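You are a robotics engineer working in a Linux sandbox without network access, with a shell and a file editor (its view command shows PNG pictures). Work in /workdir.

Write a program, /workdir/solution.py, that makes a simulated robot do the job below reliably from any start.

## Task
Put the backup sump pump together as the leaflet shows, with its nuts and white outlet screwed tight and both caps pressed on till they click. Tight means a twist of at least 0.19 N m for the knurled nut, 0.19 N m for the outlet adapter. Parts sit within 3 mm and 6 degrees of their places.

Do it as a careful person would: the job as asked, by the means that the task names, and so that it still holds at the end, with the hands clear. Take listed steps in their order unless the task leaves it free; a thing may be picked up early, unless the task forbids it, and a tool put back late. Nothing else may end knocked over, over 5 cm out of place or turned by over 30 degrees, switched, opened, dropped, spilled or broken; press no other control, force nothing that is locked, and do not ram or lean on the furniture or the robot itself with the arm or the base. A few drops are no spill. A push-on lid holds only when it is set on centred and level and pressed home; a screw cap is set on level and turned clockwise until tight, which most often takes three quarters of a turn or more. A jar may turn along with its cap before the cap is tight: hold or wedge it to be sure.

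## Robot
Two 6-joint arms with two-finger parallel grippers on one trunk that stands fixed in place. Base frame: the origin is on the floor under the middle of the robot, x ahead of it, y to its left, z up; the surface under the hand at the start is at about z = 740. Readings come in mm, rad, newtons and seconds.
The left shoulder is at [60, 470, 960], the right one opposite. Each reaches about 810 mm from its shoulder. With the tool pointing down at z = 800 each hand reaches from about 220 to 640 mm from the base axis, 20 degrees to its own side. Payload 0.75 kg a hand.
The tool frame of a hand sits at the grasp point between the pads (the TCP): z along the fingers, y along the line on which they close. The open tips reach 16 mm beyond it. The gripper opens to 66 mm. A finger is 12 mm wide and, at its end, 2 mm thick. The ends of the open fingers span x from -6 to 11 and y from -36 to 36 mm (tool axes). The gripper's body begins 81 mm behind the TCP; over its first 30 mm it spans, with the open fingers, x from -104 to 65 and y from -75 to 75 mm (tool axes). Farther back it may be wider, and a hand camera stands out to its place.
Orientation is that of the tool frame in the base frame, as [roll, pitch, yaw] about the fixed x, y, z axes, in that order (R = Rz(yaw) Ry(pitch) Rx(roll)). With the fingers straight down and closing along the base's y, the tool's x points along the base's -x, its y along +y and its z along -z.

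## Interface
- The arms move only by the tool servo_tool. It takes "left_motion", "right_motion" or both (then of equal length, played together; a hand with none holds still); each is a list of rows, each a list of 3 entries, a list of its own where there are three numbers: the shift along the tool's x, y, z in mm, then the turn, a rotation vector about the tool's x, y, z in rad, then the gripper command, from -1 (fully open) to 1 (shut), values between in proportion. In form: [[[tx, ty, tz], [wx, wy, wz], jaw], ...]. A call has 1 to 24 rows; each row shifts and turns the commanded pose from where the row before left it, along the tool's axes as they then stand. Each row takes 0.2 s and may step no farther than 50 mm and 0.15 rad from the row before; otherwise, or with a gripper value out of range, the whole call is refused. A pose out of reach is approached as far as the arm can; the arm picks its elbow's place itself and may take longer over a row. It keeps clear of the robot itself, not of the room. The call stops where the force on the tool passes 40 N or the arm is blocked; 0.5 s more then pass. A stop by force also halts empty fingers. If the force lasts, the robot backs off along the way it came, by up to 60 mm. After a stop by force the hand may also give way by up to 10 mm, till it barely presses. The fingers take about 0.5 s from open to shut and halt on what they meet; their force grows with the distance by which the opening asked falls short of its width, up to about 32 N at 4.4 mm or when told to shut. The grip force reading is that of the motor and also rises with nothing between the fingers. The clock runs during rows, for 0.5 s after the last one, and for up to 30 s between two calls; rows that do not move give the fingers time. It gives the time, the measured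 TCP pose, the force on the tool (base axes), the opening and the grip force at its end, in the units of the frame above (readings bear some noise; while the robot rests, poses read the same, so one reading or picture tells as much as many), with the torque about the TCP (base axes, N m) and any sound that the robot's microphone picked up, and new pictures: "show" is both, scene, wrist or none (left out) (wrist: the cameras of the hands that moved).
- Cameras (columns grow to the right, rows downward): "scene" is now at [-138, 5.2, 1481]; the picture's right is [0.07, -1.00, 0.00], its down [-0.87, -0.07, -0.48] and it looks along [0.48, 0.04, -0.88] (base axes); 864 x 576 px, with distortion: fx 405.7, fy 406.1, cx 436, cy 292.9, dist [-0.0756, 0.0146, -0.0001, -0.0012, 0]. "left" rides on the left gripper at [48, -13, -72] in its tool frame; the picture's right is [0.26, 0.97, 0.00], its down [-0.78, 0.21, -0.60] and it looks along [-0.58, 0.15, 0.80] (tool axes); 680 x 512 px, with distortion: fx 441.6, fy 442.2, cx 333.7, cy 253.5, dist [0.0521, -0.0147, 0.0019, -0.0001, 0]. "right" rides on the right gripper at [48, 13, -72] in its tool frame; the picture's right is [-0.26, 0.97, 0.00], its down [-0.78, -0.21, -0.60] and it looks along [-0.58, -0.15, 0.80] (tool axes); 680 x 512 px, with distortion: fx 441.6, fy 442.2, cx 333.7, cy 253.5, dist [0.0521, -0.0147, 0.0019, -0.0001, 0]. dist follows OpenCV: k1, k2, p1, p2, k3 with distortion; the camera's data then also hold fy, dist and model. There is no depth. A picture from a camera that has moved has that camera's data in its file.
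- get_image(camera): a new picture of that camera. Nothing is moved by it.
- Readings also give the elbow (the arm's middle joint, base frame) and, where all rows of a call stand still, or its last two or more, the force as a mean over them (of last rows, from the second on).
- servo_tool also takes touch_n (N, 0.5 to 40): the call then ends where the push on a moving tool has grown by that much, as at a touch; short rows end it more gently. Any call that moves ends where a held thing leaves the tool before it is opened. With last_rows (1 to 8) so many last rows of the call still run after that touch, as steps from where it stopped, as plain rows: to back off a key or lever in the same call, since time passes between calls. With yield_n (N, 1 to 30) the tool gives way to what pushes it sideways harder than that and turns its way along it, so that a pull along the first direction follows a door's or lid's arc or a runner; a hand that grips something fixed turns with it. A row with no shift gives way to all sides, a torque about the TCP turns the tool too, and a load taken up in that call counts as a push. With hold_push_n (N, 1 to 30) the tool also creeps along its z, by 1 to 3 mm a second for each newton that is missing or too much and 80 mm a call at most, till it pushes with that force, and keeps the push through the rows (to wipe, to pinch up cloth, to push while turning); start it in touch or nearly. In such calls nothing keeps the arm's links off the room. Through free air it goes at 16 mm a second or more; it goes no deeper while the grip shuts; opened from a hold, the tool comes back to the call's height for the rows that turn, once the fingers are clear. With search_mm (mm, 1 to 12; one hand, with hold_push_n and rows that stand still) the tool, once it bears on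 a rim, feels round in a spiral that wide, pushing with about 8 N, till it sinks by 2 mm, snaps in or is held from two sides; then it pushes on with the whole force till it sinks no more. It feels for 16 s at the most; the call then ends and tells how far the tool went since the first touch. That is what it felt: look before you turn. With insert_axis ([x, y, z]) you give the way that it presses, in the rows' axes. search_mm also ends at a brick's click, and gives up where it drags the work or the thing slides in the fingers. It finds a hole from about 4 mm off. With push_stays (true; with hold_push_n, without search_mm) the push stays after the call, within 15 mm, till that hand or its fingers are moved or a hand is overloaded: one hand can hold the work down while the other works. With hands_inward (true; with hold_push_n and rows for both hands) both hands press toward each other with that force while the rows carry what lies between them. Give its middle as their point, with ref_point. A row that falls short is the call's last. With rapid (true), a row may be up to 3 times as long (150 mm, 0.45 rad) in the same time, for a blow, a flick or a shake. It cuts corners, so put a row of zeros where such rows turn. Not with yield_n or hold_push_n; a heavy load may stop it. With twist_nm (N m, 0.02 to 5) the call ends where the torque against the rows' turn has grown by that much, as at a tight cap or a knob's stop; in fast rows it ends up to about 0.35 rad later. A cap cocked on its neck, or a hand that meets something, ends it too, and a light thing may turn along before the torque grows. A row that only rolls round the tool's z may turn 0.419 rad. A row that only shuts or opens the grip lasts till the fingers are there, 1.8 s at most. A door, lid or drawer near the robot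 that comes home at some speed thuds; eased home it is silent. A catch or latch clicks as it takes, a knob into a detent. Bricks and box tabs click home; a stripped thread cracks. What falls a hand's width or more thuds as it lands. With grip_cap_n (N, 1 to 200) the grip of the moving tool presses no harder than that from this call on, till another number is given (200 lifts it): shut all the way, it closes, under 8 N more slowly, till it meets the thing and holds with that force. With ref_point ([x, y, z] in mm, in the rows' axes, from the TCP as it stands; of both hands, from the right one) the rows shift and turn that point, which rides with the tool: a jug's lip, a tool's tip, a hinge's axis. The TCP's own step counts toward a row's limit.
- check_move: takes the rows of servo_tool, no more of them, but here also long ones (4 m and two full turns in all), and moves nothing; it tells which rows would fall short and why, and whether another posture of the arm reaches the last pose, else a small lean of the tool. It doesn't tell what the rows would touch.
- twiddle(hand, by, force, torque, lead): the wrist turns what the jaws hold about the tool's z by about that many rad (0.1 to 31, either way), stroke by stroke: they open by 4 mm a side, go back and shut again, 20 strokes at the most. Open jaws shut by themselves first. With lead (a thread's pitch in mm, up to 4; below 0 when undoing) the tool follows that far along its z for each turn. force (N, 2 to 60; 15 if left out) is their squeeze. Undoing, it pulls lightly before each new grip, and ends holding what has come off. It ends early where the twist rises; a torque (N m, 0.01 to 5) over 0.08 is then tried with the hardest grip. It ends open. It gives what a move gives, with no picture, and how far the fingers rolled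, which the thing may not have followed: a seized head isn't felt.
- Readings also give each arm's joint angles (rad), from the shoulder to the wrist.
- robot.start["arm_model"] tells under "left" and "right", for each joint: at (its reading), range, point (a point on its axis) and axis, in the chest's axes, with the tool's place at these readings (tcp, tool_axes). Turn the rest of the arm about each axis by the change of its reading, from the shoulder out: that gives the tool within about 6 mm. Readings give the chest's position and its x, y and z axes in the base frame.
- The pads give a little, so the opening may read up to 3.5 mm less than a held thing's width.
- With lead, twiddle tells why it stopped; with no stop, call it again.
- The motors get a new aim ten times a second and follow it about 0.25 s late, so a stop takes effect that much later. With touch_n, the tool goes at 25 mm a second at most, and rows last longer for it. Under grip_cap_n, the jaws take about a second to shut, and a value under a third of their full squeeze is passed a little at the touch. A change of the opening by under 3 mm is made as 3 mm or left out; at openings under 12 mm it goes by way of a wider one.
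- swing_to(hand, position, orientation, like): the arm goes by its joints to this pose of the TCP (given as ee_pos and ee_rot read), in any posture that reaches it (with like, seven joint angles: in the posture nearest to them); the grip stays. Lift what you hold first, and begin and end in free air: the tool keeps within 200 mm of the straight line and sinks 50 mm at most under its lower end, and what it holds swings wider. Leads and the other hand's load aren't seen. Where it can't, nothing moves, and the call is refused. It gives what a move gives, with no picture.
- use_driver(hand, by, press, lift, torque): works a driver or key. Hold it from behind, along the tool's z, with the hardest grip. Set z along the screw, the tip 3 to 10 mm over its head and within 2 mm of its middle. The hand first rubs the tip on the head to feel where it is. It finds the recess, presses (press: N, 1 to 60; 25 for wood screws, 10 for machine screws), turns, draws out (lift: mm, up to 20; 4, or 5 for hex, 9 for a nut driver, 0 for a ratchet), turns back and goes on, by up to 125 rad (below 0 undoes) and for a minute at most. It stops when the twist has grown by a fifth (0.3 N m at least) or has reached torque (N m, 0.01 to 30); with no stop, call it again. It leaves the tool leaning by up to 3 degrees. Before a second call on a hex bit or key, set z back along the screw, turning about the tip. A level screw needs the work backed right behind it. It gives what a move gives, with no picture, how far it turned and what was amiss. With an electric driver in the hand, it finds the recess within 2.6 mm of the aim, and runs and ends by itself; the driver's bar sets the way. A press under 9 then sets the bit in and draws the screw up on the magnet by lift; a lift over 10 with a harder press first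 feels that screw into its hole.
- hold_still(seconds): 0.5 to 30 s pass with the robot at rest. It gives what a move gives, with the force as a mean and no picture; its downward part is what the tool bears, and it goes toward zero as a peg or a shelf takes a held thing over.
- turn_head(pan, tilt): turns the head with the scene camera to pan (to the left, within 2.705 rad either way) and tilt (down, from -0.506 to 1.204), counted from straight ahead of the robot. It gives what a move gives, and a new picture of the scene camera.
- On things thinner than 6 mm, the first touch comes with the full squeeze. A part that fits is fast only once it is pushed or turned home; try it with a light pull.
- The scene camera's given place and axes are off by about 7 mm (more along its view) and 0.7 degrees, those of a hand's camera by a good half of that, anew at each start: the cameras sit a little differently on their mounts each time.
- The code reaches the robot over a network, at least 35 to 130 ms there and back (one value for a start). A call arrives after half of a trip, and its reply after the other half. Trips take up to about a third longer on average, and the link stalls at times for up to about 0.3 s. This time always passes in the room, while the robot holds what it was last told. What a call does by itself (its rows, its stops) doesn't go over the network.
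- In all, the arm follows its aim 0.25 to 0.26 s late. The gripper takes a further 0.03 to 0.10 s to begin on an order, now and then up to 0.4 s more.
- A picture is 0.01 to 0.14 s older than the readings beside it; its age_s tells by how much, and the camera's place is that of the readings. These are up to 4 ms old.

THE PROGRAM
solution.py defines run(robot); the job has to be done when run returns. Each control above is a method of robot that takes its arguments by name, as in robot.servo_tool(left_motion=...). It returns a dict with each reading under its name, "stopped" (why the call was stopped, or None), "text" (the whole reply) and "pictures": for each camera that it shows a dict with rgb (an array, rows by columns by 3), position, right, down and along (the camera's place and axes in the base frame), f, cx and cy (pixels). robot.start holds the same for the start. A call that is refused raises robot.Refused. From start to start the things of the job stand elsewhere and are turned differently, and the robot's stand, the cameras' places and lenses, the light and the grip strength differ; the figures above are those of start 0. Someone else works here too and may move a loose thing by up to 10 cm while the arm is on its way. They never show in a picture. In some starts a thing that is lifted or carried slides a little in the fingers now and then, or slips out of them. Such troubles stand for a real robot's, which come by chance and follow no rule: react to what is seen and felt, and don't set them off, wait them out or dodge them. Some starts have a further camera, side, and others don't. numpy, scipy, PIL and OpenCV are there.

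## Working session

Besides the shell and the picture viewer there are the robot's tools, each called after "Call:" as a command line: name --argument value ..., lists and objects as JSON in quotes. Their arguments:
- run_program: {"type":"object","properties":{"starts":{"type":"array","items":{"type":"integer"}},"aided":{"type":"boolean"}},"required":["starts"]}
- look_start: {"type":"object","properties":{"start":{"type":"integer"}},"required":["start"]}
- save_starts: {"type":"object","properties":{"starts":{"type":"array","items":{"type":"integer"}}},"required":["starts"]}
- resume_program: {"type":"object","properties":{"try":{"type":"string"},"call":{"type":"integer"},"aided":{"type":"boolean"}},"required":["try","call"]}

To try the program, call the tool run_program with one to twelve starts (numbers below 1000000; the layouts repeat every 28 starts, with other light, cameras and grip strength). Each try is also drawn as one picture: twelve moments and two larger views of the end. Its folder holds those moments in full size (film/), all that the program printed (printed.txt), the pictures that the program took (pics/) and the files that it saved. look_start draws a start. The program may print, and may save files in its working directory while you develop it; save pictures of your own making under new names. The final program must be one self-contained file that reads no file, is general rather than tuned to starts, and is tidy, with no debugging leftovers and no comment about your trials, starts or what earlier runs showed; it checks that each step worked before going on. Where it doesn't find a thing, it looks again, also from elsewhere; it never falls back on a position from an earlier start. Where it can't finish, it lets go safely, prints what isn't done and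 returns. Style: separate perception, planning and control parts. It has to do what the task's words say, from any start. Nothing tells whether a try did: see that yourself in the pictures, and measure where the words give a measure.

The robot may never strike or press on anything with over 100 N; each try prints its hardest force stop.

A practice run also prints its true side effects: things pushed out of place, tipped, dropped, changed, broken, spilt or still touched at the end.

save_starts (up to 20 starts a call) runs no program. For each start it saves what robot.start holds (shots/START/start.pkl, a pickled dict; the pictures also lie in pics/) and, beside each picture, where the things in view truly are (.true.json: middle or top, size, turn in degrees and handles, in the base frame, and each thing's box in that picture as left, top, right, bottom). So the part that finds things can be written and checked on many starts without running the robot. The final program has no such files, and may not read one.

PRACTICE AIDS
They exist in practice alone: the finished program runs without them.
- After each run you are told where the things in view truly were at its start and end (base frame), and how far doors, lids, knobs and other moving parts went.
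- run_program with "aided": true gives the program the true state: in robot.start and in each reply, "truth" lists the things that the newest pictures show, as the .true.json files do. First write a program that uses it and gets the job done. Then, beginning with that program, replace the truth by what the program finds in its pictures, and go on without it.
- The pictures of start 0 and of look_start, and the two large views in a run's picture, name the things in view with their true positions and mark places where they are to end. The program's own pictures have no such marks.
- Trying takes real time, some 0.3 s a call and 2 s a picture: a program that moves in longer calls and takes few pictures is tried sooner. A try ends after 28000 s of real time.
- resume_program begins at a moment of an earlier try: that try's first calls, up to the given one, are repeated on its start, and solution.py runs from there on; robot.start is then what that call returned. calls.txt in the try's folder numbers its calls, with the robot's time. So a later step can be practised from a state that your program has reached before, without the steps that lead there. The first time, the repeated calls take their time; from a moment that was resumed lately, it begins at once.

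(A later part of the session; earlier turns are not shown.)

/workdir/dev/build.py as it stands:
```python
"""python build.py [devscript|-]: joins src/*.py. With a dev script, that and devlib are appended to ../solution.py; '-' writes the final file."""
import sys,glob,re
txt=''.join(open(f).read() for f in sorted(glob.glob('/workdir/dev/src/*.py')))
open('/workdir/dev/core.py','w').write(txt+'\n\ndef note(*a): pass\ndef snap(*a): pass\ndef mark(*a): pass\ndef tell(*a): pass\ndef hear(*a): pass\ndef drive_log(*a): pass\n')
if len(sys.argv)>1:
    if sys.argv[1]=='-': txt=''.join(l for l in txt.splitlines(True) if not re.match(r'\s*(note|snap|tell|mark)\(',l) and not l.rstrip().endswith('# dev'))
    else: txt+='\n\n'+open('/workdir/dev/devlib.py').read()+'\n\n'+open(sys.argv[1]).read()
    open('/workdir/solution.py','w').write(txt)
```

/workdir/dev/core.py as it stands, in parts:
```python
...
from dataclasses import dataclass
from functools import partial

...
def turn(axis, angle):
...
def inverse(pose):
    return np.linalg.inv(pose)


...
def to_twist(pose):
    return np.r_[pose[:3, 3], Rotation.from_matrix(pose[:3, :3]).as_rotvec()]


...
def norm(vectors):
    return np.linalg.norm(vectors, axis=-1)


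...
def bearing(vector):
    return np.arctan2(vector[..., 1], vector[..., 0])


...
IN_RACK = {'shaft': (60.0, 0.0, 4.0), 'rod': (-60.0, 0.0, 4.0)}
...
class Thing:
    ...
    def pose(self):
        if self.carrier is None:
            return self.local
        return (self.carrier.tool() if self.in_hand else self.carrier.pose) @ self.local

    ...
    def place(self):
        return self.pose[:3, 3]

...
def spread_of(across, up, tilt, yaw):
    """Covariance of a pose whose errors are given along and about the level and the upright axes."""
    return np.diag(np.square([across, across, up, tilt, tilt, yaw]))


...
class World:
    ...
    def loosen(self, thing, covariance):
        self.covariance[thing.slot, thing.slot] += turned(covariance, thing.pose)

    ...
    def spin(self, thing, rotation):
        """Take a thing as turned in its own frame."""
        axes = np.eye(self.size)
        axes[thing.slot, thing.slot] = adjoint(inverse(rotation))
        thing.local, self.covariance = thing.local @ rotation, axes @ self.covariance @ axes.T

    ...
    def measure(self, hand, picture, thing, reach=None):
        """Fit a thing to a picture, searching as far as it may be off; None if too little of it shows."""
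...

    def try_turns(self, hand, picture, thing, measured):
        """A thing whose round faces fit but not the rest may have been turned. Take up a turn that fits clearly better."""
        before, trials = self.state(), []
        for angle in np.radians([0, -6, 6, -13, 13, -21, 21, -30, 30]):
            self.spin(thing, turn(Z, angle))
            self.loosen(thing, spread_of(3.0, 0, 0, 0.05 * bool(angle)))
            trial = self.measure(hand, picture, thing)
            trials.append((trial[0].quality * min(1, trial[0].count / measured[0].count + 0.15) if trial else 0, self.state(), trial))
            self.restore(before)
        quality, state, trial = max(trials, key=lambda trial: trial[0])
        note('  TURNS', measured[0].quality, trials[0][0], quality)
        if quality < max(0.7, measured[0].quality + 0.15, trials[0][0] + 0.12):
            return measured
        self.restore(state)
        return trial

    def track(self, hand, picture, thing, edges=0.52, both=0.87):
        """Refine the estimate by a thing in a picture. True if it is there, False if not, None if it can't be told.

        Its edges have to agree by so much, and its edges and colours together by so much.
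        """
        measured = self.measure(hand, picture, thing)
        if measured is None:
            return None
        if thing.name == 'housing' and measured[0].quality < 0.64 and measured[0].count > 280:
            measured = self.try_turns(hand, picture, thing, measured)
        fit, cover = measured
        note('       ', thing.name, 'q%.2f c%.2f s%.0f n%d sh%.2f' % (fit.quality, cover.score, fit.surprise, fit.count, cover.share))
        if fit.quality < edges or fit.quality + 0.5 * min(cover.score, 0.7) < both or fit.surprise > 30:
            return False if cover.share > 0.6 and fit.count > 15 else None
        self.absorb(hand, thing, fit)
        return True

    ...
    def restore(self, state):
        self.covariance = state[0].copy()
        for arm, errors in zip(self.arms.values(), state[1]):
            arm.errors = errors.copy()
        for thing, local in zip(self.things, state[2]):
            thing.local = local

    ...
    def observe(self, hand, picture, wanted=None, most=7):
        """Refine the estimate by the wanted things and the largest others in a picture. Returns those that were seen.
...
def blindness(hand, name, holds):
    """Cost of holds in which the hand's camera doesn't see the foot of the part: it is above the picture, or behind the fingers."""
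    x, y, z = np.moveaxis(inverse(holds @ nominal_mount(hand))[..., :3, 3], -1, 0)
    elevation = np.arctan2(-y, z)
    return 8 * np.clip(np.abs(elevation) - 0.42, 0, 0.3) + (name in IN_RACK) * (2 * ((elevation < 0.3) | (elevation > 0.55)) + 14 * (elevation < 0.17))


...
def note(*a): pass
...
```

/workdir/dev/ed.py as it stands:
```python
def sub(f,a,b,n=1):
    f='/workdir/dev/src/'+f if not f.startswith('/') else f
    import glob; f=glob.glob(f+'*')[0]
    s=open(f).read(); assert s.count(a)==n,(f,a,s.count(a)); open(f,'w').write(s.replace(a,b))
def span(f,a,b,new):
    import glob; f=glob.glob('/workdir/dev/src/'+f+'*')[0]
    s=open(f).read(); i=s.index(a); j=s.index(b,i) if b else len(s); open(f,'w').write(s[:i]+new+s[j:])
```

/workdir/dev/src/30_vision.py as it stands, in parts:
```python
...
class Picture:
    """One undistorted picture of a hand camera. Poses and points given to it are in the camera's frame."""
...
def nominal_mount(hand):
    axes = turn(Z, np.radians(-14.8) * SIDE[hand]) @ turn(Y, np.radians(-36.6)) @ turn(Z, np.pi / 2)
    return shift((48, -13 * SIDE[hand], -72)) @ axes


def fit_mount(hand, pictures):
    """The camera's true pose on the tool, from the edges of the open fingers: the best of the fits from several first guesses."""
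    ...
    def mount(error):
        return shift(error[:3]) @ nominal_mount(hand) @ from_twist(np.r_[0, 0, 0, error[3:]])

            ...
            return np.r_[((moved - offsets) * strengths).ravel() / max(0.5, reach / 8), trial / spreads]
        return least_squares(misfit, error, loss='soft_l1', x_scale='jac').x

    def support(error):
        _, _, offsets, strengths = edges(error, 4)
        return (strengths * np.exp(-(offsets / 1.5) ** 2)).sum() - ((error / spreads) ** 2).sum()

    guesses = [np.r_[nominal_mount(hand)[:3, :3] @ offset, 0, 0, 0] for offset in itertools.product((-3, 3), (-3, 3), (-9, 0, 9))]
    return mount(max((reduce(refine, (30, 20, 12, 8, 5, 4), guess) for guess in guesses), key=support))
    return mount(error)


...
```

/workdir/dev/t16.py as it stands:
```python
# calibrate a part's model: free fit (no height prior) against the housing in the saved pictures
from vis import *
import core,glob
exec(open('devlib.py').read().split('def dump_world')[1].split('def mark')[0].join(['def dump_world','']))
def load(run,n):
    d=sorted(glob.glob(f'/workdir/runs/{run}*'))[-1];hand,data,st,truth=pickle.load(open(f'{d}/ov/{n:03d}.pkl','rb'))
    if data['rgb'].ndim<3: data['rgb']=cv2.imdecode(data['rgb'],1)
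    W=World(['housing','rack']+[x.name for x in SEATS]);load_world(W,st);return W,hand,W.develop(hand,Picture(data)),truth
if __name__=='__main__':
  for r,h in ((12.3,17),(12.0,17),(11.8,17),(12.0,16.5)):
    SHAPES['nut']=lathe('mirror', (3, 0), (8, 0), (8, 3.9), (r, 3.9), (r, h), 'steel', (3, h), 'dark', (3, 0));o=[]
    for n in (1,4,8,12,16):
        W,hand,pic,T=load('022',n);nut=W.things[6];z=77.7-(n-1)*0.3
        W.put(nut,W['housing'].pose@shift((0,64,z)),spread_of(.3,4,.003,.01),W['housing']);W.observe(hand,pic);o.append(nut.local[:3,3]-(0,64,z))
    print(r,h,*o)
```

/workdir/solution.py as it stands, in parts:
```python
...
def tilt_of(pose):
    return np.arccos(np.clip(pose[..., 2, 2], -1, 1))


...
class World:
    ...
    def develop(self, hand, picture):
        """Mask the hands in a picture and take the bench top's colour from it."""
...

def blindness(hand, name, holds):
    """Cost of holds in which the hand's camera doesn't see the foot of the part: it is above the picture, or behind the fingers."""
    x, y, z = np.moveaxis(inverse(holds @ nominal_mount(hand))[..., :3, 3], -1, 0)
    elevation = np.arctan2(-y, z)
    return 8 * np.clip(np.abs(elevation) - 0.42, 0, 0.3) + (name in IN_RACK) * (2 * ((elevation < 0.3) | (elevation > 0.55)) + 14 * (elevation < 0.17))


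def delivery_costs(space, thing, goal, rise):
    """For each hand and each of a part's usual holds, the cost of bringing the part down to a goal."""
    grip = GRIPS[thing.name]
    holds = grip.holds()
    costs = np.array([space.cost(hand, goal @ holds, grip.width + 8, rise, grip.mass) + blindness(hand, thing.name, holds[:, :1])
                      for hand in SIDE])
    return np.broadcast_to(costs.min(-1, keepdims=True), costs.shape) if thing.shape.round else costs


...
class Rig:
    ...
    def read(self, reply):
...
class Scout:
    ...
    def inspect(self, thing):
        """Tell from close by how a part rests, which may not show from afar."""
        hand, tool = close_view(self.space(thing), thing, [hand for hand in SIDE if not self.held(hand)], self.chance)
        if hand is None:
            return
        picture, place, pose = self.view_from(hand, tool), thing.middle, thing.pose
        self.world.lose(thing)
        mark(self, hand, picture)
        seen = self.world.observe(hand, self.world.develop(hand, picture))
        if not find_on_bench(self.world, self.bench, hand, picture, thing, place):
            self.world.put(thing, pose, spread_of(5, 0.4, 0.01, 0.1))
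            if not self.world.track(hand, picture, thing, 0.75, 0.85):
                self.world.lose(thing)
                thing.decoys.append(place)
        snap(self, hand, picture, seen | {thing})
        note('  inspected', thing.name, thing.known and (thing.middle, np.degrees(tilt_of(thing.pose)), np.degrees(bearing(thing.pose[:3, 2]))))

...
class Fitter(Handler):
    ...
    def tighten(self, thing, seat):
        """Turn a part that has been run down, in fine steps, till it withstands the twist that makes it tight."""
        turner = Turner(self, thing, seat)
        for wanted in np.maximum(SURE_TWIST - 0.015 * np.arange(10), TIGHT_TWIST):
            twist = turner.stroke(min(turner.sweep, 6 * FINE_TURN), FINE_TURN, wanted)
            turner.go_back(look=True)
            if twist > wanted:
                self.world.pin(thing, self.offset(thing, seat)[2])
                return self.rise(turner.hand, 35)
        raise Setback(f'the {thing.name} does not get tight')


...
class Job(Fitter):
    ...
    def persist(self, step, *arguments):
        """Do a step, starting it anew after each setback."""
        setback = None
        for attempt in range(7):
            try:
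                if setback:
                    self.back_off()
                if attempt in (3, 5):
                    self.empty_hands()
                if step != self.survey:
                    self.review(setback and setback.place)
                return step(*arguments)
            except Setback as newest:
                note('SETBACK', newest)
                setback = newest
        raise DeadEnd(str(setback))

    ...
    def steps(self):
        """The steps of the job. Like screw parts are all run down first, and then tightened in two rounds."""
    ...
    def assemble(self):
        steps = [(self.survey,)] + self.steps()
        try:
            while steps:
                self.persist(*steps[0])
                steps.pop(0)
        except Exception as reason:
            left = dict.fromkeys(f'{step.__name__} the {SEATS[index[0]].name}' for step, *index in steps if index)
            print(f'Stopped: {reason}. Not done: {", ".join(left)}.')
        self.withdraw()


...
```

```bash
cd /workdir/dev; python - <<'E'
from ed import *
sub('30',"key=support))\n    return mount(error)\n","key=support))\n")
sub('00',"from functools import partial","from functools import partial, reduce")
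E
python build.py; cat > t54.py <<'E'
from t16 import *
import os,time
from multiprocessing import Pool
def one(d):
    r=os.path.basename(d);o=[r]
    for h,ns in (('left',range(1,5)),('right',range(6,10))):
        P=[]
        for n in ns:
            hand,data,st,truth=pickle.load(open(f'{d}/ov/{n:03d}.pkl','rb'));data['rgb']=cv2.imdecode(data['rgb'],1);P.append(Picture(data));assert hand==h
        t=time.time();M=fit_mount(h,P)
        o+=[(to_twist(inverse(nominal_mount(h))@M)*(1,1,1,57,57,57)).round(1),'d %.1f'%norm((M-st['arms'][h]['mount'])[:3,3]),'%.1fs'%(time.time()-t)]
    return o
if __name__=='__main__':
    for o in Pool(4).map(one,sorted(glob.glob('/workdir/runs/04[6-9]_*'))): print(*o)
E
OMP_NUM_THREADS=1 python t54.py; nproc
```

```text
046_start10 [ 2.7  4.9 -6.6 -0.2  0.5 -0. ] d 0.0 1.6s [ 2.5 -3.2 -3.   0.1 -0.4  0.1] d 0.0 1.9s
046_start20 [ 4.4  3.1 -0.9 -0.3  0.2  0.1] d 0.0 1.6s [-0.8 -2.3 -3.   0.2 -0.5  0.1] d 0.0 1.5s
046_start22 [-2.8  0.1  0.9 -0.3  0.1  0.1] d 0.0 1.7s [ 3.9 -2.1 -0.1  0.1  0.   0.2] d 0.0 1.7s
046_start5 [-1.7  1.5  0.2 -0.1  0.1 -0.3] d 0.0 1.4s [-2.4 -0.9 -2.   0.1  0.2 -0.5] d 0.0 1.7s
046_start6 [-2.8  0.8  2.5  0.1 -0.  -0.4] d 0.0 1.0s [-3.2  1.1  6.   0.1 -0.3  0.1] d 0.0 1.8s
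046_start7 [-3.4  3.3 -7.9  0.2  0.1 -0.2] d 0.0 1.1s [ -2.3   0.9 -10.3  -0.4  -0.1   0.4] d 0.0 1.4s
047_start0 [ 0.6 -2.1  0.1  0.  -0.  -0.2] d 0.0 1.2s [-2.3  2.7  9.7  0.1  0.1 -0.2] d 0.0 1.6s
047_start1 [ 3.5 -2.  -4.3  0.4  0.1  0.3] d 0.0 1.5s [ 1.5 -0.8 -0.1  0.2  0.5 -0.1] d 0.0 1.2s
047_start2 [ 1.1 -2.   1.3  0.7  0.7 -0. ] d 0.0 1.8s [ -1.4   0.4 -10.4   0.1   0.1  -0.3] d 0.0 1.4s
047_start3 [ 0.8  2.1 -1.1  0.  -0.1 -0.3] d 0.0 1.7s [-3.2  0.  10.6 -0.3 -0.   0.3] d 0.0 1.1s
047_start8 [-4.   0.7  2.8  0.2 -0.  -0.3] d 0.0 1.7s [ 2.7  1.  -4.4  0.3  0.1 -0.3] d 0.0 1.5s
047_start9 [-0.5  0.   8.2 -0.2  0.1 -0.3] d 0.0 1.8s [ 2.6  2.9 -0.3 -0.1 -0.4  0.2] d 0.0 1.4s
048_start11 [-0.7 -0.7  2.7 -0.1  0.  -0. ] d 0.0 1.6s [-0.4  1.1 -2.4 -0.1 -0.   0.2] d 0.0 1.7s
048_start12 [-2.5  1.7 -2.6 -0.2  0.1 -0.5] d 0.0 1.8s [-0.7 -4.1 -4.7 -0.1  0.1  0.1] d 0.0 1.6s
048_start13 [ 3.9 -0.8  1.1 -0.1  0.  -0.2] d 0.0 1.1s [-1.5  0.6 -5.2 -0.3 -0.2  0.1] d 0.0 1.4s
048_start14 [-0.3 -2.6  9.7 -0.1  0.   0. ] d 0.0 0.8s [ 0.8 -3.1 -7.2  0.2  0.  -0.3] d 0.0 1.6s
048_start15 [ -0.3   0.7 -10.3  -0.2  -0.   -0. ] d 0.0 1.6s [4.4 2.6 8.4 0.3 0.1 0.3] d 0.0 1.6s
048_start16 [-4.7  0.3 -3.9  0.3  0.2 -0. ] d 0.0 1.7s [-4.5  0.9  2.4  0.4  0.  -0.3] d 0.0 1.9s
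048_start17 [-1.6  2.6 -9.5 -0.2  0.3 -0.1] d 0.0 1.5s [-0.2 -2.9  2.1  0.3 -0.8 -0.2] d 0.0 1.2s
048_start19 [ 0.9  0.7  9.1 -0.1  0.1 -0.4] d 0.0 1.0s [ 1.7 -0.9 -6.8 -0.3  0.2 -0.1] d 0.0 0.7s
049_start14 [-0.3 -2.6  9.7 -0.1  0.   0. ] d 0.0 1.4s [ 0.8 -3.1 -7.2  0.2  0.  -0.3] d 0.0 1.7s
049_start23 [ 3.9  1.5 -2.4 -0.2 -0.1 -0.2] d 0.0 1.2s [ 2.1 -1.3  8.5 -0.1 -0.  -0.1] d 0.0 0.7s
049_start25 [-0.4 -1.2  2.1 -0.2  0.1 -0.2] d 0.0 1.6s [  2.4   0.3 -10.3   0.3   0.3   0.1] d 0.0 1.3s
049_start32 [ 1.8  1.3 -5.2 -0.1  0.5  0.2] d 0.0 1.7s [-0.6 -2.7 -3.4  0.4  0.1 -0.2] d 0.0 1.2s
049_start46 [ 2.3 -3.2  3.7  0.3  0.1 -0.1] d 0.0 1.2s [ 2.9 -2.8 -2.4 -0.2 -0.1 -0.1] d 0.0 1.8s
049_start49 [ 2.4  2.4 -4.7  0.3  0.3  0.1] d 0.0 1.0s [-0.3 -3.8  6.  -0.6 -0.1 -0.1] d 0.0 0.6s
049_start52 [ 0.4  2.4  2.3 -0.3 -0.   0. ] d 0.0 1.8s [ 2.7 -1.9  0.9 -0.  -0.1 -0.2] d 0.0 1.0s
049_start54 [ -3.   -1.9 -10.4   0.2  -0.3   0.1] d 0.0 0.8s [-5.9  0.6 11.  -0.2  0.1 -0.2] d 26.7 0.6s
049_start55 [ 2.   0.3 -0.3 -0.2  0.3  0.5] d 0.0 0.9s [-2.1  4.4 -4.1 -0.1 -0.1 -0.1] d 0.0 0.7s
2
```

```bash
cd /workdir/dev; python - <<'E'
from ed import *
sub('50',"""    return 8 * np.clip(np.abs(elevation) - 0.42, 0, 0.3) + (name in IN_RACK) * (2 * ((elevation < 0.3) | (elevation > 0.55)) + 14 * (elevation < 0.17))""",
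"""    poor, blind = (elevation < 0.3) | (elevation > 0.55), (elevation < 0.17) | (elevation > 0.7)
    return 8 * np.clip(np.abs(elevation) - 0.42, 0, 0.3) + (name in IN_RACK) * (2 * poor + 14 * blind)""")
span('40','    def try_turns','    def track','''    def try_turns(self, hand, picture, thing, measured):
        """A thing that fits in part only may have been turned, and shifted with it. Take up a pose that fits clearly better."""
        before, trials = self.state(), []
        for size in (3.0, 11.0):
            for angle in np.radians([0, -6, 6, -13, 13, -21, 21, -30, 30]):
                self.spin(thing, turn(Z, angle))
                self.loosen(thing, spread_of(size, 0, 0, 0.05 * bool(angle)))
                trial = self.measure(hand, picture, thing)
                trials.append((trial[0].quality * min(1, trial[0].count / measured[0].count + 0.15) if trial else 0, self.state(), trial))
                self.restore(before)
            quality, state, trial = max(trials, key=lambda trial: trial[0])
            note('  TURNS', size, measured[0].quality, trials[0][0], quality)
            if quality > max(0.7, measured[0].quality + 0.15, trials[0][0] + 0.12):
                self.restore(state)
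                return trial
            if quality > 0.6:
                break
        return measured

''')
E
python build.py; cat > t55.py <<'E'
from t16 import *
import time
core.note=lambda *a: print('    ',*[round(x,2) if isinstance(x,float) else x for x in a]) if 'TURNS' in a[0] or a[1]=='housing' else 0
for n in (207,208,209,210,211,212,213,214,218,219,222):
    W,hand,pic,T=load('049_start25',n);h=W['housing'];t=time.time();a=np.degrees(bearing(h.pose[:3,0]));p=h.place.copy()
    seen=W.observe(hand,pic);print(n,hand,p.round(),round(a),'->',h.place.round(),np.degrees(bearing(h.pose[:3,0])).round(1),[t.name for t in seen],'%.1fs'%(time.time()-t))
E
OMP_NUM_THREADS=1 python t55.py
```

```text
       TURNS 3.0 0.24 0.21 0.29
       TURNS 11.0 0.24 0.21 0.67
             housing q0.24 c0.26 s0 n284 sh1.00
       TURNS 3.0 0.24 0.21 0.29
       TURNS 11.0 0.24 0.21 0.67
             housing q0.24 c0.26 s0 n284 sh1.00
       TURNS 3.0 0.24 0.21 0.29
       TURNS 11.0 0.24 0.21 0.67
             housing q0.24 c0.26 s0 n284 sh1.00
207 left [430.  82. 740.] -83 -> [430.  82. 740.] -83.0 ['bumper', 'housing', 'adapter', 'riser'] 9.8s
             housing q0.14 c0.27 s6 n227 sh1.00
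             housing q0.14 c0.27 s6 n227 sh1.00
             housing q0.14 c0.27 s6 n227 sh1.00
208 left [430.  82. 740.] -83 -> [430.  82. 740.] -83.0 ['housing', 'cap', 'adapter'] 1.4s
             housing q0.23 c0.40 s3 n238 sh1.00
             housing q0.23 c0.40 s3 n238 sh1.00
             housing q0.23 c0.40 s3 n238 sh1.00
209 left [430.  82. 740.] -83 -> [430.  82. 740.] -83.0 ['housing', 'riser', 'float', 'rack', 'adapter', 'bumper'] 1.7s
             housing q0.41 c0.72 s11 n83 sh0.69
210 right [430.  82. 740.] -83 -> [430.  82. 740.] -83.0 ['bumper', 'housing', 'stop', 'rack', 'adapter'] 0.3s
             housing q0.76 c0.76 s4 n47 sh0.59
211 left [430.  82. 740.] -83 -> [430.  82. 740.] -83.0 ['rack', 'adapter', 'housing', 'float', 'riser', 'stop'] 0.3s
             housing q0.22 c0.22 s3 n267 sh0.86
             housing q0.22 c0.22 s3 n267 sh0.86
             housing q0.22 c0.22 s3 n267 sh0.86
212 left [430.  82. 740.] -83 -> [430.  82. 740.] -83.0 ['bumper', 'adapter', 'housing', 'riser'] 1.4s
             housing q0.11 c0.28 s0 n263 sh0.88
213 left [430.  82. 740.] -83 -> [430.  82. 740.] -83.0 [] 0.3s
             housing q0.12 c0.24 s2 n272 sh0.88
             housing q0.12 c0.24 s2 n272 sh0.88
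             housing q0.12 c0.24 s2 n272 sh0.88
214 left [429.  82. 740.] -83 -> [429.  82. 740.] -83.0 ['rod', 'bumper'] 1.1s
             housing q0.04 c0.38 s0 n164 sh0.57
             housing q0.04 c0.38 s0 n164 sh0.57
             housing q0.04 c0.38 s0 n164 sh0.57
218 left [429.  82. 740.] -83 -> [429.  82. 740.] -83.0 ['rod'] 1.0s
             housing q0.43 c0.55 s1 n160 sh0.58
219 left [407.  77. 740.] -82 -> [406.  77. 740.] -81.8 ['housing', 'rod', 'motor'] 0.3s
             housing q0.25 c0.52 s5 n171 sh0.65
             housing q0.25 c0.52 s5 n171 sh0.65
             housing q0.25 c0.52 s5 n171 sh0.65
222 left [406.  77. 740.] -82 -> [406.  77. 740.] -81.8 ['housing', 'rod', 'ring'] 1.1s
```

```bash
cd /workdir/dev; python - <<'E'
from ed import *
sub('40',"if quality > max(0.7, measured[0].quality + 0.15, trials[0][0] + 0.12):","if quality > max(0.6 if measured[0].quality < 0.3 else 0.7, measured[0].quality + 0.15, trials[0][0] + 0.12):")
sub('40',"if thing.name == 'housing' and measured[0].quality < 0.64 and measured[0].count > 280:","if thing.name == 'housing' and measured[0].quality < (0.64 if measured[0].count > 280 else 0.45 * (measured[0].count > 150)):")
E
python build.py; OMP_NUM_THREADS=1 python t55.py | grep -v '^  *housing' | uniq; for d in /workdir/runs/04[6-9]_*; do echo -n "$(basename $d):$(grep -E ' housing q' $d/log.txt | awk '{q=substr($3,2)+0;n=substr($6,2)+0; if(q<0.45&&n>150&&n<=280)c++} END{print c+0}') "; done
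```

```text
       TURNS 3.0 0.24 0.21 0.29
       TURNS 11.0 0.24 0.21 0.67
207 left [430.  82. 740.] -83 -> [407.  77. 740.] -71.0 ['nut', 'adapter', 'motor', 'housing', 'riser', 'bumper', 'nut', 'nut'] 3.5s
       TURNS 3.0 0.14 0.21 0.29
       TURNS 11.0 0.14 0.21 0.64
208 left [430.  82. 740.] -83 -> [405.  76. 740.] -71.0 ['housing', 'motor', 'nut', 'nut', 'cap', 'nut', 'adapter'] 3.0s
       TURNS 3.0 0.23 0.26 0.37
       TURNS 11.0 0.23 0.26 0.7
209 left [430.  82. 740.] -83 -> [407.  75. 740.] -70.8 ['rack', 'motor', 'nut', 'adapter', 'bumper', 'housing', 'nut', 'riser', 'float'] 4.0s
210 right [430.  82. 740.] -83 -> [430.  82. 740.] -83.0 ['stop', 'rack', 'bumper', 'adapter', 'housing'] 0.4s
211 left [430.  82. 740.] -83 -> [430.  82. 740.] -83.0 ['stop', 'housing', 'rack', 'riser', 'adapter', 'float'] 0.3s
       TURNS 3.0 0.22 0.23 0.29
       TURNS 11.0 0.22 0.23 0.69
212 left [430.  82. 740.] -83 -> [407.  77. 740.] -70.9 ['nut', 'adapter', 'nut', 'bumper', 'nut', 'riser', 'motor', 'housing'] 3.3s
       TURNS 3.0 0.11 0.14 0.38
       TURNS 11.0 0.11 0.14 0.38
213 left [430.  82. 740.] -83 -> [430.  82. 740.] -83.0 [] 3.2s
       TURNS 3.0 0.12 0.14 0.21
       TURNS 11.0 0.12 0.14 0.75
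214 left [429.  82. 740.] -83 -> [407.  77. 740.] -71.0 ['bumper', 'rod', 'nut', 'motor', 'nut', 'housing'] 3.0s
       TURNS 3.0 0.04 0.61 0.68
218 left [429.  82. 740.] -83 -> [429.  82. 740.] -83.0 ['rod'] 4.6s
       TURNS 3.0 0.43 0.28 0.62
219 left [407.  77. 740.] -82 -> [406.  77. 740.] -81.8 ['rod', 'housing', 'motor'] 1.6s
       TURNS 3.0 0.25 0.23 0.67
222 left [406.  77. 740.] -82 -> [406.  76. 740.] -71.2 ['rod', 'nut', 'housing'] 1.5s
046_start10:0 046_start20:0 046_start22:0 046_start5:0 046_start6:0 046_start7:0 047_start0:1 047_start1:1 047_start2:0 047_start3:0 047_start8:0 047_start9:0 048_start11:0 048_start12:0 048_start13:0 048_start14:0 048_start15:0 048_start16:4 048_start17:1 048_start19:0 049_start14:0 049_start23:3 049_start25:38 049_start32:4 049_start46:1 049_start49:0 049_start52:0 049_start54:1 049_start55:0 
```

```bash
cd /workdir/dev; for s in 46 49; do echo "--- $s"; W=170 ./lg 049_start$s | grep -v '? ' | awk '/===== bumper/{f=1} /===== float/{f=0} f' | grep -v -E 'settle|search|pic' | cut -c1-150 | head -40; done; cat src/45_bench.py | sed -n '/^def find_on_bench/,$p'
```

```text
--- 46
1299.0 [real 1964] ===== bumper
1299.0 leg bumper left goal 3.69 goal [1.7 inf] lean 15.0
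1311.4   shut bumper 20.7 32.9
1313.1   in hand [ 0.2 -0.2 -2.2 -0.5 -1.1 -0.2]
1320.8   at [  0.3   4.3 126.1] tilt 0.41 [0. 0.]
1322.4   at [  0.4   3.4 116.2] tilt 0.42 [0. 0.]
1326.5   lowered [  0.1   1.7 102.6] tilt 0.58 [1.4, -0.4, 2.5]
1326.5    TRUE float rod in housing [-116.    -1.1    8.5] foot [748.0, 883.0] tilt 1 yaw -29.0
1326.5    TRUE float bumper in housing [-117.2   -2.   133. ] foot [873.0, 888.0] tilt 1 yaw -15.0
1331.1   REGAINED bumper
1331.1   lowered [ -0.6   6.2 -13.3] tilt 6.23 [2.1, -1.0, 3.5]
1331.1    TRUE float rod in housing [-117.2   -2.     8.5] foot [748.0, 883.0] tilt 2 yaw -31.0
1331.1    TRUE float bumper in housing [-116.    -1.1   33. ] foot [773.0, 787.0] tilt 1 yaw -15.0
1335.0   REGAINED bumper
1335.0   rests [ 3.5  3.1 -4.9] tilt 2.83
1335.0    TRUE float rod in housing [-116.    -1.1    8. ] foot [748.0, 883.0] tilt 0 yaw -30.0
1335.0    TRUE float bumper in housing [-116.    -1.1   30. ] foot [770.0, 784.0] tilt 0 yaw -15.0
1335.0 SETBACK the bumper is not on its seat
1353.9 lost bumper
1362.0 [real 2057] ===== bumper
1363.7 [real 2058] CHECKPOINT fit bumper call 596 1363.7_4477_-3745
--- 49
1360.1 [real 1848] ===== bumper
1360.1 leg bumper left goal 5.38 goal [1.6 inf] lean 41.0
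1376.8   shut bumper 20.6 32.8
1378.6   in hand [-0.5 -0.  -0.3 -0.3 -0.1 -0.4]
1393.1   REGAINED bumper
1393.1   at [  1.   -1.3 125.7] tilt 0.78 [0. 0.]
1395.6   REGAINED bumper
1395.6   at [  1.4   0.1 116.3] tilt 0.95 [0. 0.]
1400.2 SETBACK the bumper is not seen where it should be
1427.9 [real 1926] ===== bumper
1446.5 SETBACK the bumper is not seen where it should be
1473.2 [real 1974] ===== bumper
1491.9   REGAINED bumper
1494.1   REGAINED bumper
1494.1   at [  1.4   1.1 117.6] tilt 5.89 [0. 0.]
1495.7   REGAINED bumper
1495.7   at [  2.1   2.  115.7] tilt 17.86 [0. 0.]
1500.6   REGAINED bumper
1500.6   lowered [  0.1  -0.3 101.8] tilt 3.74 [2.1, -0.5, 2.7]
1500.6    TRUE float rod in housing [-116.4    2.     8. ] foot [748.0, 883.0] tilt 0 yaw 51.0
1500.6    TRUE float bumper in housing [-116.4    2.   132. ] foot [872.0, 887.0] tilt 4 yaw 109.0
1506.6   REGAINED bumper
1506.6   lowered [ -6.1 -10.5 -13.6] tilt 13.77 [-5.2, 2.2, 3.4]
1506.6    TRUE float rod in housing [-117.1    0.1    8.5] foot [748.0, 883.0] tilt 1 yaw 52.0
1506.6    TRUE float bumper in housing [-115.8    0.7   33. ] foot [772.0, 788.0] tilt 3 yaw 109.0
1510.7   rests [ 0.2  0.  -0.2] tilt 0.4
1510.7    TRUE float rod in housing [-116.4    2.     8. ] foot [748.0, 883.0] tilt 0 yaw 52.0
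1510.7    TRUE float bumper in housing [-116.8    1.1   30. ] foot [770.0, 784.0] tilt 0 yaw 109.0
1512.0 [real 2064] CHECKPOINT fit bumper call 648 1512.0_2810_-3731
def find_on_bench(world, bench, hand, picture, thing, near=None):
    """Look for a part that stands on the bench or, if it is upset, lies there. The ring may lie on its rest or half off it."""
    level, up, tilt = {'ring': (TABLE + 9, 5.0, 0.15), 'rod': (TABLE + 4, 1.0, 0.015)}.get(thing.name, (TABLE, 0.3, 0.003))
    camera = world.arms[hand].camera()

    def possible(places):
        far_from_decoys = (norm(places[:, None, :2] - np.reshape(thing.decoys, (-1, 3))[:, :2]) > 25).all(1)
        close = near is None or norm(places - near) < 25 + thing.shape.height / 2
        return far_from_decoys & close & (not thing.upset or bench.at(bench.margin, places) > 6)

    groups = likely_poses(world, hand, picture, thing, np.eye(4), level, possible) if thing.name in BADGES else []
    if not thing.shape.round:
        groups = [pose @ turn(Z, likely_yaws(picture, thing.shape, inverse(camera) @ pose)) for pose, in groups]
    if thing.upset:
        groups += [poses for rest in thing.rests[1:] for poses in likely_poses(world, hand, picture, thing, rest, TABLE, possible)]
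        groups = [[pose for poses in groups for pose in poses]]

    def covariance(pose):
        return spread_of(80, 0.4, 0.01, 0.3) if lies(pose) else spread_of(80, up, tilt, 0.01 if thing.shape.round else 0.3)

    return any(adopt(world, hand, picture, thing, poses, covariance,
                     4 + 0.1 * thing.shape.radius * picture.lens[0, 0] / norm(poses[0][:3, 3] - camera[:3, 3]))
               for poses in groups if len(poses))


def find_rack(world, hand, picture):
    """Look round the rod for the rack that it stands in. The shaft, which is hard to see, stands at the other end."""
    rack, shaft, foot = world['rack'], world['shaft'], np.r_[world['rod'].place[:2], TABLE]
    poses = shift(foot) @ turn(Z, np.radians(np.arange(0, 360, 2.0))) @ shift((-IN_RACK['rod'][0], 0, 0))
    top = np.array([(x, y, 22) for x in range(-40, 81, 10) for y in (-15, 15)], float)
    brightness = [picture.at(picture.tone[..., 0], picture.project(carry(inverse(world.arms[hand].camera()) @ poses, points)))
                  for points in (top, top * (1, 1.7, 1))]
    score = np.clip(brightness[0] - brightness[1], 0, 0.3).mean(1) + 0.2 * np.exp(-((brightness[0] - picture.bench[0] - 0.3) / 0.15) ** 2).mean(1)
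    if adopt(world, hand, picture, rack, poses[[score.argmax()]], lambda pose: spread_of(10, 0.3, 0.003, 0.1), 6) and not shaft.known:
        world.put(shaft, rack.pose @ shift(IN_RACK['shaft']), spread_of(0.6, 0.6, 0.015, 0.01), rack)
        shaft.haunt = (rack, IN_RACK['shaft'])


def find_in_haunt(world, hand, picture, thing):
    """Look for a part in the seat that it was last taken from or brought to."""
    carrier, place = thing.haunt
    for height in (0, 8, 16) if carrier.known else ():
        world.put(thing, carrier.pose @ shift(place) @ lift(height), spread_of(0.8, 4.0, 0.03, 0.02), carrier)
        if world.track(hand, picture, thing, 0.72, 1.0):
            return True
    world.lose(thing)
    return False


def find_missing(world, bench, hand, picture, least=0.0):
    """Look for the things of at least this radius that have no known place, large ones first. Returns those found."""
    missing, failed = [thing for thing in world.things if thing.local is None and thing.shape.radius > least], {'rack'}
    for thing in sorted(missing, key=lambda thing: -thing.shape.radius):
        if thing.haunt and find_in_haunt(world, hand, picture, thing):
            continue
        if thing.name not in failed and not find_on_bench(world, bench, hand, picture, thing):
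            failed.add(thing.name)
    if world['rod'].known and not world['rack'].known:
        find_rack(world, hand, picture)
    return [thing for thing in missing if thing.known]


def well_shown(picture, placed):
    """Whether a small part at each of these points of the camera's frame would show whole and large enough."""
    if 'inner' not in picture.maps:
        picture.maps['inner'] = cv2.erode(picture.free.astype(np.uint8), np.ones((41, 41))) > 0
    return (placed[..., 2] > 100) & (norm(placed) < 520) & picture.at(picture.maps['inner'], picture.project(placed))


class Bench:
    """A map of the bench top from above. Whatever lies behind or beside the top that was seen is taken as a wall."""
    CELL, LOW, HIGH = 6.0, np.array([150.0, -780.0]), np.array([930.0, 840.0])

    def __init__(self):
        cells = np.stack(np.meshgrid(*map(np.arange, self.LOW, self.HIGH, [self.CELL] * 2), indexing='ij'), -1)
        self.points = np.concatenate([cells, np.full(cells.shape[:2] + (1,), TABLE)], -1)
        self.views, self.votes, self.searched, self.margin, self.bare = np.zeros((5, *cells.shape[:2]))
        self.rest = None
        self.room = np.full(cells.shape[:2], 1e3)

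    def add(self, world, hand, picture):
        placed = carry(inverse(world.arms[hand].camera()), self.points)
        pixels = picture.project(placed)
        shown = (placed[..., 2] > 50) & (norm(placed) < 800) & picture.at(unexplained(world, hand, picture), pixels)
        tone = picture.at(picture.tone, pixels) - picture.bench
        self.views += shown
        self.votes += shown & (norm(tone[..., 1:]) < 0.06) & (np.abs(tone[..., 0] + 0.15) < 0.65)
        self.searched += well_shown(picture, placed)

    def update(self, world):
        top = ndimage.binary_opening(self.votes > 0.4 * self.views)
        if self.rest is None and world['ring'].known:
            self.rest = world['ring'].place
        self.bare = ndimage.distance_transform_edt(ndimage.binary_closing(top)) * self.CELL
        if self.rest is not None:
            self.bare = np.minimum(self.bare, norm(self.points - self.rest) - 85)
        for thing in world.known():
            top |= norm(self.points - thing.place) < thing.shape.radius + 35
        top = ndimage.binary_closing(top, iterations=4)
        regions = ndimage.label(top)[0]
        top = ndimage.binary_fill_holes(regions == np.bincount(regions[top], minlength=1).argmax())
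        open_ahead = np.maximum.accumulate(top[::-1])[::-1] & (np.maximum.accumulate(top, 0) <= top)
        walls = ndimage.binary_opening(~top & ~open_ahead, iterations=2)
        self.top, self.tall = top, walls  # dev
        self.margin = ndimage.distance_transform_edt(top) * self.CELL
        self.room = (ndimage.distance_transform_edt(~walls) - ndimage.distance_transform_edt(walls)) * self.CELL

    def at(self, layer, points):
        index = np.clip(np.rint((points[..., :2] - self.LOW) / self.CELL), 0, np.array(layer.shape) - 1).astype(int)
        return layer[index[..., 0], index[..., 1]]

    def interest(self, near=None):
        """How much each cell is worth a look: on or just past the known top, seldom seen, and near a lost thing's place."""
        beyond = ndimage.distance_transform_edt((self.margin == 0)) * self.CELL
        worth = np.where(self.margin > 0, 1, (self.views == 0) * (beyond < 120)) * 0.3 ** self.searched
        return worth if near is None else worth * (0.02 + np.exp(-(norm(self.points - near) / 130) ** 4))
```

```bash
cd /workdir/dev; python - <<'E'
from ed import *
span('50','def blindness','def delivery_costs','''def blindness(hand, name, holds):
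    """Cost of holds in which the camera misses the part's foot, or sees a dark part against the room rather than the bench."""
    cameras = holds @ nominal_mount(hand)
    _, y, z = np.moveaxis(inverse(cameras)[..., :3, 3], -1, 0)
    elevation, from_below = np.arctan2(-y, z), np.pi - tilt_of(cameras)
    poor, blind = (elevation < 0.3) | (elevation > 0.55), (elevation < 0.17) | (elevation > 0.7)
    return (8 * np.clip(np.abs(elevation) - 0.42, 0, 0.3) + (name in IN_RACK) * (2 * poor + 14 * blind)
            + (name in ('bumper', 'cap')) * 14 * np.maximum(0, from_below - 1.04))


''')
sub('50','from_below','off_plumb',2)
sub('70',"        seen = self.world.observe(hand, self.world.develop(hand, picture))\n        if not find_on_bench","        self.world.observe(hand, self.world.develop(hand, picture))\n        if not find_on_bench")
sub('70',"seen | {thing})","{thing})")
sub('80',"                note('SETBACK', newest)\n","                note('SETBACK', newest)\n                print(f'Setback: {newest}.')\n")
sub('80',"            if twist > wanted:\n","            if twist > wanted:\n                print(f'The {thing.name} withstands {twist:.2f} N m.')\n")
sub('80',"                steps.pop(0)\n","                steps.pop(0)\n            print(f'The pump is together; {self.rig.clicks} clicks were heard.')\n")
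E
python build.py -; python - <<'E'
import ast,re
s=open('/workdir/solution.py').read();t=ast.parse(s)
print(len(s.splitlines()),'lines; long:',[(i+1,len(l)) for i,l in enumerate(s.splitlines()) if len(l)>135])
print(re.findall(r'.*(?:\bnote\b|\bsnap\(|\btell\(|\bhear\(|drive_log|# dev|open\(|pickle).*',s))
# names defined but never used
words=re.findall(r'[A-Za-z_]\w*',s);from collections import Counter;C=Counter(words)
print('once:',[n.name for n in ast.walk(t) if isinstance(n,(ast.FunctionDef,ast.ClassDef)) and C[n.name]==1],[x.id for n in t.body if isinstance(n,ast.Assign) for x in ast.walk(n) if isinstance(x,ast.Name) and C[x.id]==1], [a.asname or a.name for n in t.body if isinstance(n,(ast.Import,ast.ImportFrom)) for a in n.names if C[a.asname or a.name]==1])
for f in ast.walk(t):
    if isinstance(f,ast.FunctionDef):
        st={x.id for x in ast.walk(f) if isinstance(x,ast.Name) and isinstance(x.ctx,ast.Store)}|{a.arg for a in f.args.args+f.args.kwonlyargs};ld={x.id for x in ast.walk(f) if isinstance(x,ast.Name) and isinstance(x.ctx,ast.Load)}
        u=st-ld-{'_','self'}
        if u: print('unused',f.name,u)
at=Counter((x.attr,type(x.ctx).__name__) for x in ast.walk(t) if isinstance(x,ast.Attribute))
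print('attrs only stored',[a for (a,c) in at if c=='Store' and (a,'Load') not in at])
E
sed -n '/^# Control: /,/^# Control: looking/p' /workdir/solution.py | head -200
```

```text
2745 lines; long: [(991, 138), (1230, 146), (1391, 136), (1608, 136), (2303, 144), (2398, 139), (2592, 150), (2637, 136)]
[]
once: ['__getitem__'] [] []
unused steps {'name'}
attrs only stored []
# Control: the arms
# ======================================================================================

class Setback(Exception):
    """A step did not go as planned. The place, if one is given, has to be looked at anew."""

    def __init__(self, message, place=None):
        super().__init__(message)
        self.place = place


class DeadEnd(Exception):
    """The job can't go on."""


class Drive:
    """Aims an arm's soft joints past their sag and their friction, and learns both as it goes."""
    STIFFNESS = np.array([43, 265, 227, 10.4, 37, 10.4])
    SAG, SAG_PER_TORQUE = np.radians([(0, 0.05, 0.5, 0, 0, 0), (0, 0.135, 0, 0.5, 0.3, 0)])
    SAG_PER_BURDEN = np.radians([0, 0.2, 0.24, 0.45, 0.15, 0])
    SLACK, SLACK_PER_TORQUE = np.radians([(0.11, 0.2, 0.39, 0.13, 0.19, 0.15), (0, 0.075, 0, 0, 0, 0)])
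    # For each joint, the spread of its sag and of its slack: at first, and what a long move adds.
    DOUBT, DRIFT = np.radians([[(0.1, 0.05), (0.5, 0.15), (0.5, 0.12), (0.1, 0.08), (0.2, 0.06), (0.15, 0.06)],
                               [(0.05, 0.02), (0.1, 0.06), (0.12, 0.08), (0.08, 0.06), (0.1, 0.02), (0.08, 0.02)]])
    JITTER = np.radians([0.13, 0.18, 0.26, 0.2, 0.24, 0.22])

    def __init__(self):
        self.aim, self.told, self.adrift, self.stop, self.opening = None, None, True, '', OPEN
        self.way, self.idle, self.load, self.unloaded = np.ones(6), np.zeros(6), 0.0, None
        self.learnt, self.covariance = np.zeros((6, 2)), np.eye(2) * self.DOUBT[:, None] ** 2

    def lag(self, joints, way):
        """How far the joints rest from their aim after they have moved this way."""
        torques, burden = gravity_torques(joints), load_torques(joints, self.load)
        sag = self.SAG + self.SAG_PER_TORQUE * torques + self.SAG_PER_BURDEN * burden + self.learnt[:, 0]
        return sag - way * (self.SLACK + self.SLACK_PER_TORQUE * np.abs(torques + burden) + self.learnt[:, 1])

    def at_ease(self, joints):
        """The aim at which the joints stay where they are and push on nothing."""
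        return joints - (self.lag(joints, 1) + self.lag(joints, -1)) / 2

    def urged(self):
        """The way that each joint is pushed. One that has stood for a while is left at ease, where it doesn't creep."""
        return self.way * (self.idle < 3)

    def aims_for(self, start, path):
        ways, turning_point = [], start
        for joints in path:
            moves = np.abs(joints - turning_point) > np.radians(0.07)
            self.way = np.where(moves, np.sign(joints - turning_point), self.way)
            turning_point, self.idle = np.where(moves, joints, turning_point), np.where(moves, 0, self.idle + 1)
            ways.append(self.urged())
        return path - self.lag(path, np.array(ways))

    def bias_for(self, joints, force):
        """How far past their rest the joints are to be aimed for the fingertips to push with a force."""
        return force @ tip_motion(joints)[:3] / 1000 / self.STIFFNESS

    def bear(self, load):
        """Take up or give up a load in kg, after which the sag has to be learnt anew."""
        if load != self.load:
            self.unloaded = self.unloaded if self.load else self.learnt
            self.load, self.learnt = load, self.unloaded
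            self.covariance += np.eye(2) * (self.DOUBT[:, None] / 2) ** 2

    def learn(self, start, joints):
        """A Kalman step on the sag and the slack, by where a free move has left the joints."""
        self.covariance += np.eye(2) * self.DRIFT[:, None] ** 2 * np.minimum(1, np.abs(joints - start) / 0.17)[:, None, None]
        surprise = np.clip(joints - self.aim - self.lag(joints, self.urged()), -0.02, 0.02)
        telling = ((joints - start) * self.way > np.radians(0.1)) | (surprise * self.urged() < 0) | (np.abs(joints - start) > 0.1)
        effect = np.stack([np.ones(6), -self.way], -1)
        link = np.einsum('jab,jb->ja', self.covariance, effect)
        gain = link * (telling / ((link * effect).sum(1) + self.JITTER ** 2))[:, None]
        self.learnt = self.learnt + gain * surprise[:, None]
        self.covariance -= gain[:, :, None] * link[:, None]

    def row(self, pose=None):
        """A row of the servo tool that leads to a pose, rounded as the robot rounds it so that the next row makes up for that."""
        step = np.zeros(6) if pose is None else to_twist(inverse(self.told) @ pose)
        step = np.r_[step[:3].round(1), step[3:].round(4)]
        self.told = self.told @ from_twist(step)
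        return [step[:3].tolist(), step[3:].tolist(), float(np.clip(1 - 2 * self.opening / OPEN, -1, 1))]

    def rows_to(self, aims, pace):
        """Rows of the servo tool through these aims, with more put in where a step would be too long."""
        rows = []
        for aim in aims:
            for count in itertools.count(1):
                poses = link_frames(np.linspace(self.aim, aim, count + 1))[6]
                steps = np.array([to_twist(step) for step in inverse(poses[:-1]) @ poses[1:]])
                if norm(steps[:, :3]).max() < (10 if self.load else 49 * pace) and norm(steps[:, 3:]).max() < 0.147 * pace:
                    break
            rows += map(self.row, poses[1:])
            self.aim = aim
        return rows


class Rig:
    """The robot. Every reply goes into the world's estimate."""

    def __init__(self, robot, world):
        self.robot, self.world = robot, world
        self.drives = {hand: Drive() for hand in SIDE}
        self.clicks = 0
        self.read(robot.start)

    def read(self, reply):
        self.reply = reply
        self.clicks += bool(re.search('heard:.*(snap|click)', reply['text']))
        for hand in SIDE:
            tool = shift(np.array(reply[hand + '_ee_pos']) - SHOULDER[hand])
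            tool[:3, :3] = Rotation.from_euler('xyz', reply[hand + '_ee_rot']).as_matrix()
            self.world.moved(hand, joints_for(tool), reply[hand + '_gripper_width'])

    def anchor(self, hand):
        """Make the robot's aim a known one, where the arm now is."""
        drive, joints = self.drives[hand], self.world.arms[hand].joints
        drive.aim, drive.adrift = drive.at_ease(joints), False
        tool = shift(SHOULDER[hand]) @ link_frames(drive.aim)[6]
        try:
            self.read(self.robot.swing_to(hand=hand, position=tool[:3, 3].tolist(), like=list(self.reply[hand + '_joint angles']),
                                          orientation=Rotation.from_matrix(tool[:3, :3]).as_euler('xyz').tolist()))
        except self.robot.Refused as refusal:
            drive.aim = joints
        drive.told = link_frames(drive.aim)[6]

    def play(self, hand, aims=(), opening=None, still=0, show=False, **options):
        """Set the fingers to an opening, if one is given, and send the hand through the aims. False if it was stopped."""
        drive, rows = self.drives[hand], []
        if opening is not None:
            drive.opening = opening
            rows.append(drive.row())
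        rows += drive.rows_to(aims, 3 if options.get('rapid') else 1) + [drive.row()] * still
        for first in range(0, len(rows), 24):
            shown = {'show': 'wrist'} if show and first + 24 >= len(rows) else {}
            try:
                self.read(self.robot.servo_tool(**{hand + '_motion': rows[first:first + 24]}, **shown, **options))
            except self.robot.Refused as refusal:
                self.anchor(hand)
                raise Setback(f'a move was refused ({refusal})')
            if self.reply['stopped'] or 'short' in self.reply['text'] or 'out of reach' in self.reply['text']:
                drive.stop = self.reply['stopped'] or ''
                self.anchor(hand)
                drive.adrift = True
                return False
        return True

    def stopped_by_friction(self, hand):
        """Whether the last stop was one by force of an arm so straight that its joints' friction reads as a large force."""
        return 'force' in self.drives[hand].stop and self.world.arms[hand].joints[2] < ELBOW_STRAIGHT + 0.8

    def follow(self, hand, path, free=True, **options):
        """Lead the joints along a path of readings. Only a free move tells about the sag and the friction."""
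        drive, arm = self.drives[hand], self.world.arms[hand]
        start = arm.joints
        done = self.play(hand, drive.aims_for(start, path), **options)
        if done and free:
            drive.learn(start, arm.joints)
        return done

    def glide(self, hand, tool, step=12.0, **options):
        """Move the tool straight to a pose, or as near as it reaches, by this many mm a row."""
        arm = self.world.arms[hand]
        return self.follow(hand, arm.readings_for(between(arm.tool(), within_reach(arm, tool), step))[0], **options)

    def ease(self, hand, **options):
        """Stop pushing."""
        drive = self.drives[hand]
        self.play(hand, np.linspace(drive.aim, drive.at_ease(self.world.arms[hand].joints), 4)[1:], **options)

    def picture(self, hand):
        """The picture of the last reply, or a new one."""
        data = self.reply.get('pictures', {}).pop(hand, None) or self.robot.get_image(camera=hand)['pictures'][hand]
        return Picture(data)


# ======================================================================================
# Control: looking and handling
# Control: putting the pump together
# ======================================================================================

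SNUG_TWIST, TIGHT_TWIST, SURE_TWIST = 0.15, 0.215, 0.29
FINE_TURN, SHORT_TURN = 0.12, 0.42
FEELING = np.vstack([np.zeros((2, 2)), 2.0 * heading(np.radians([0, 180, 120, 300, 240, 60]))[:, :2]])


class Fitter(Handler):
    """Seats the parts, screws them tight and presses them on."""

    def site(self, seat):
        return self.world[seat.base].pose @ shift(seat.place)

    def offset(self, thing, seat):
        """Where a part's foot is, seen from its seat."""
        return spot(inverse(self.site(seat)), thing.place)

    def fetch(self, thing, seat):
        """Get a part into a hand that can bring it to its seat. Returns that hand."""
        leg = None
        self.empty_hands(but=thing)
```

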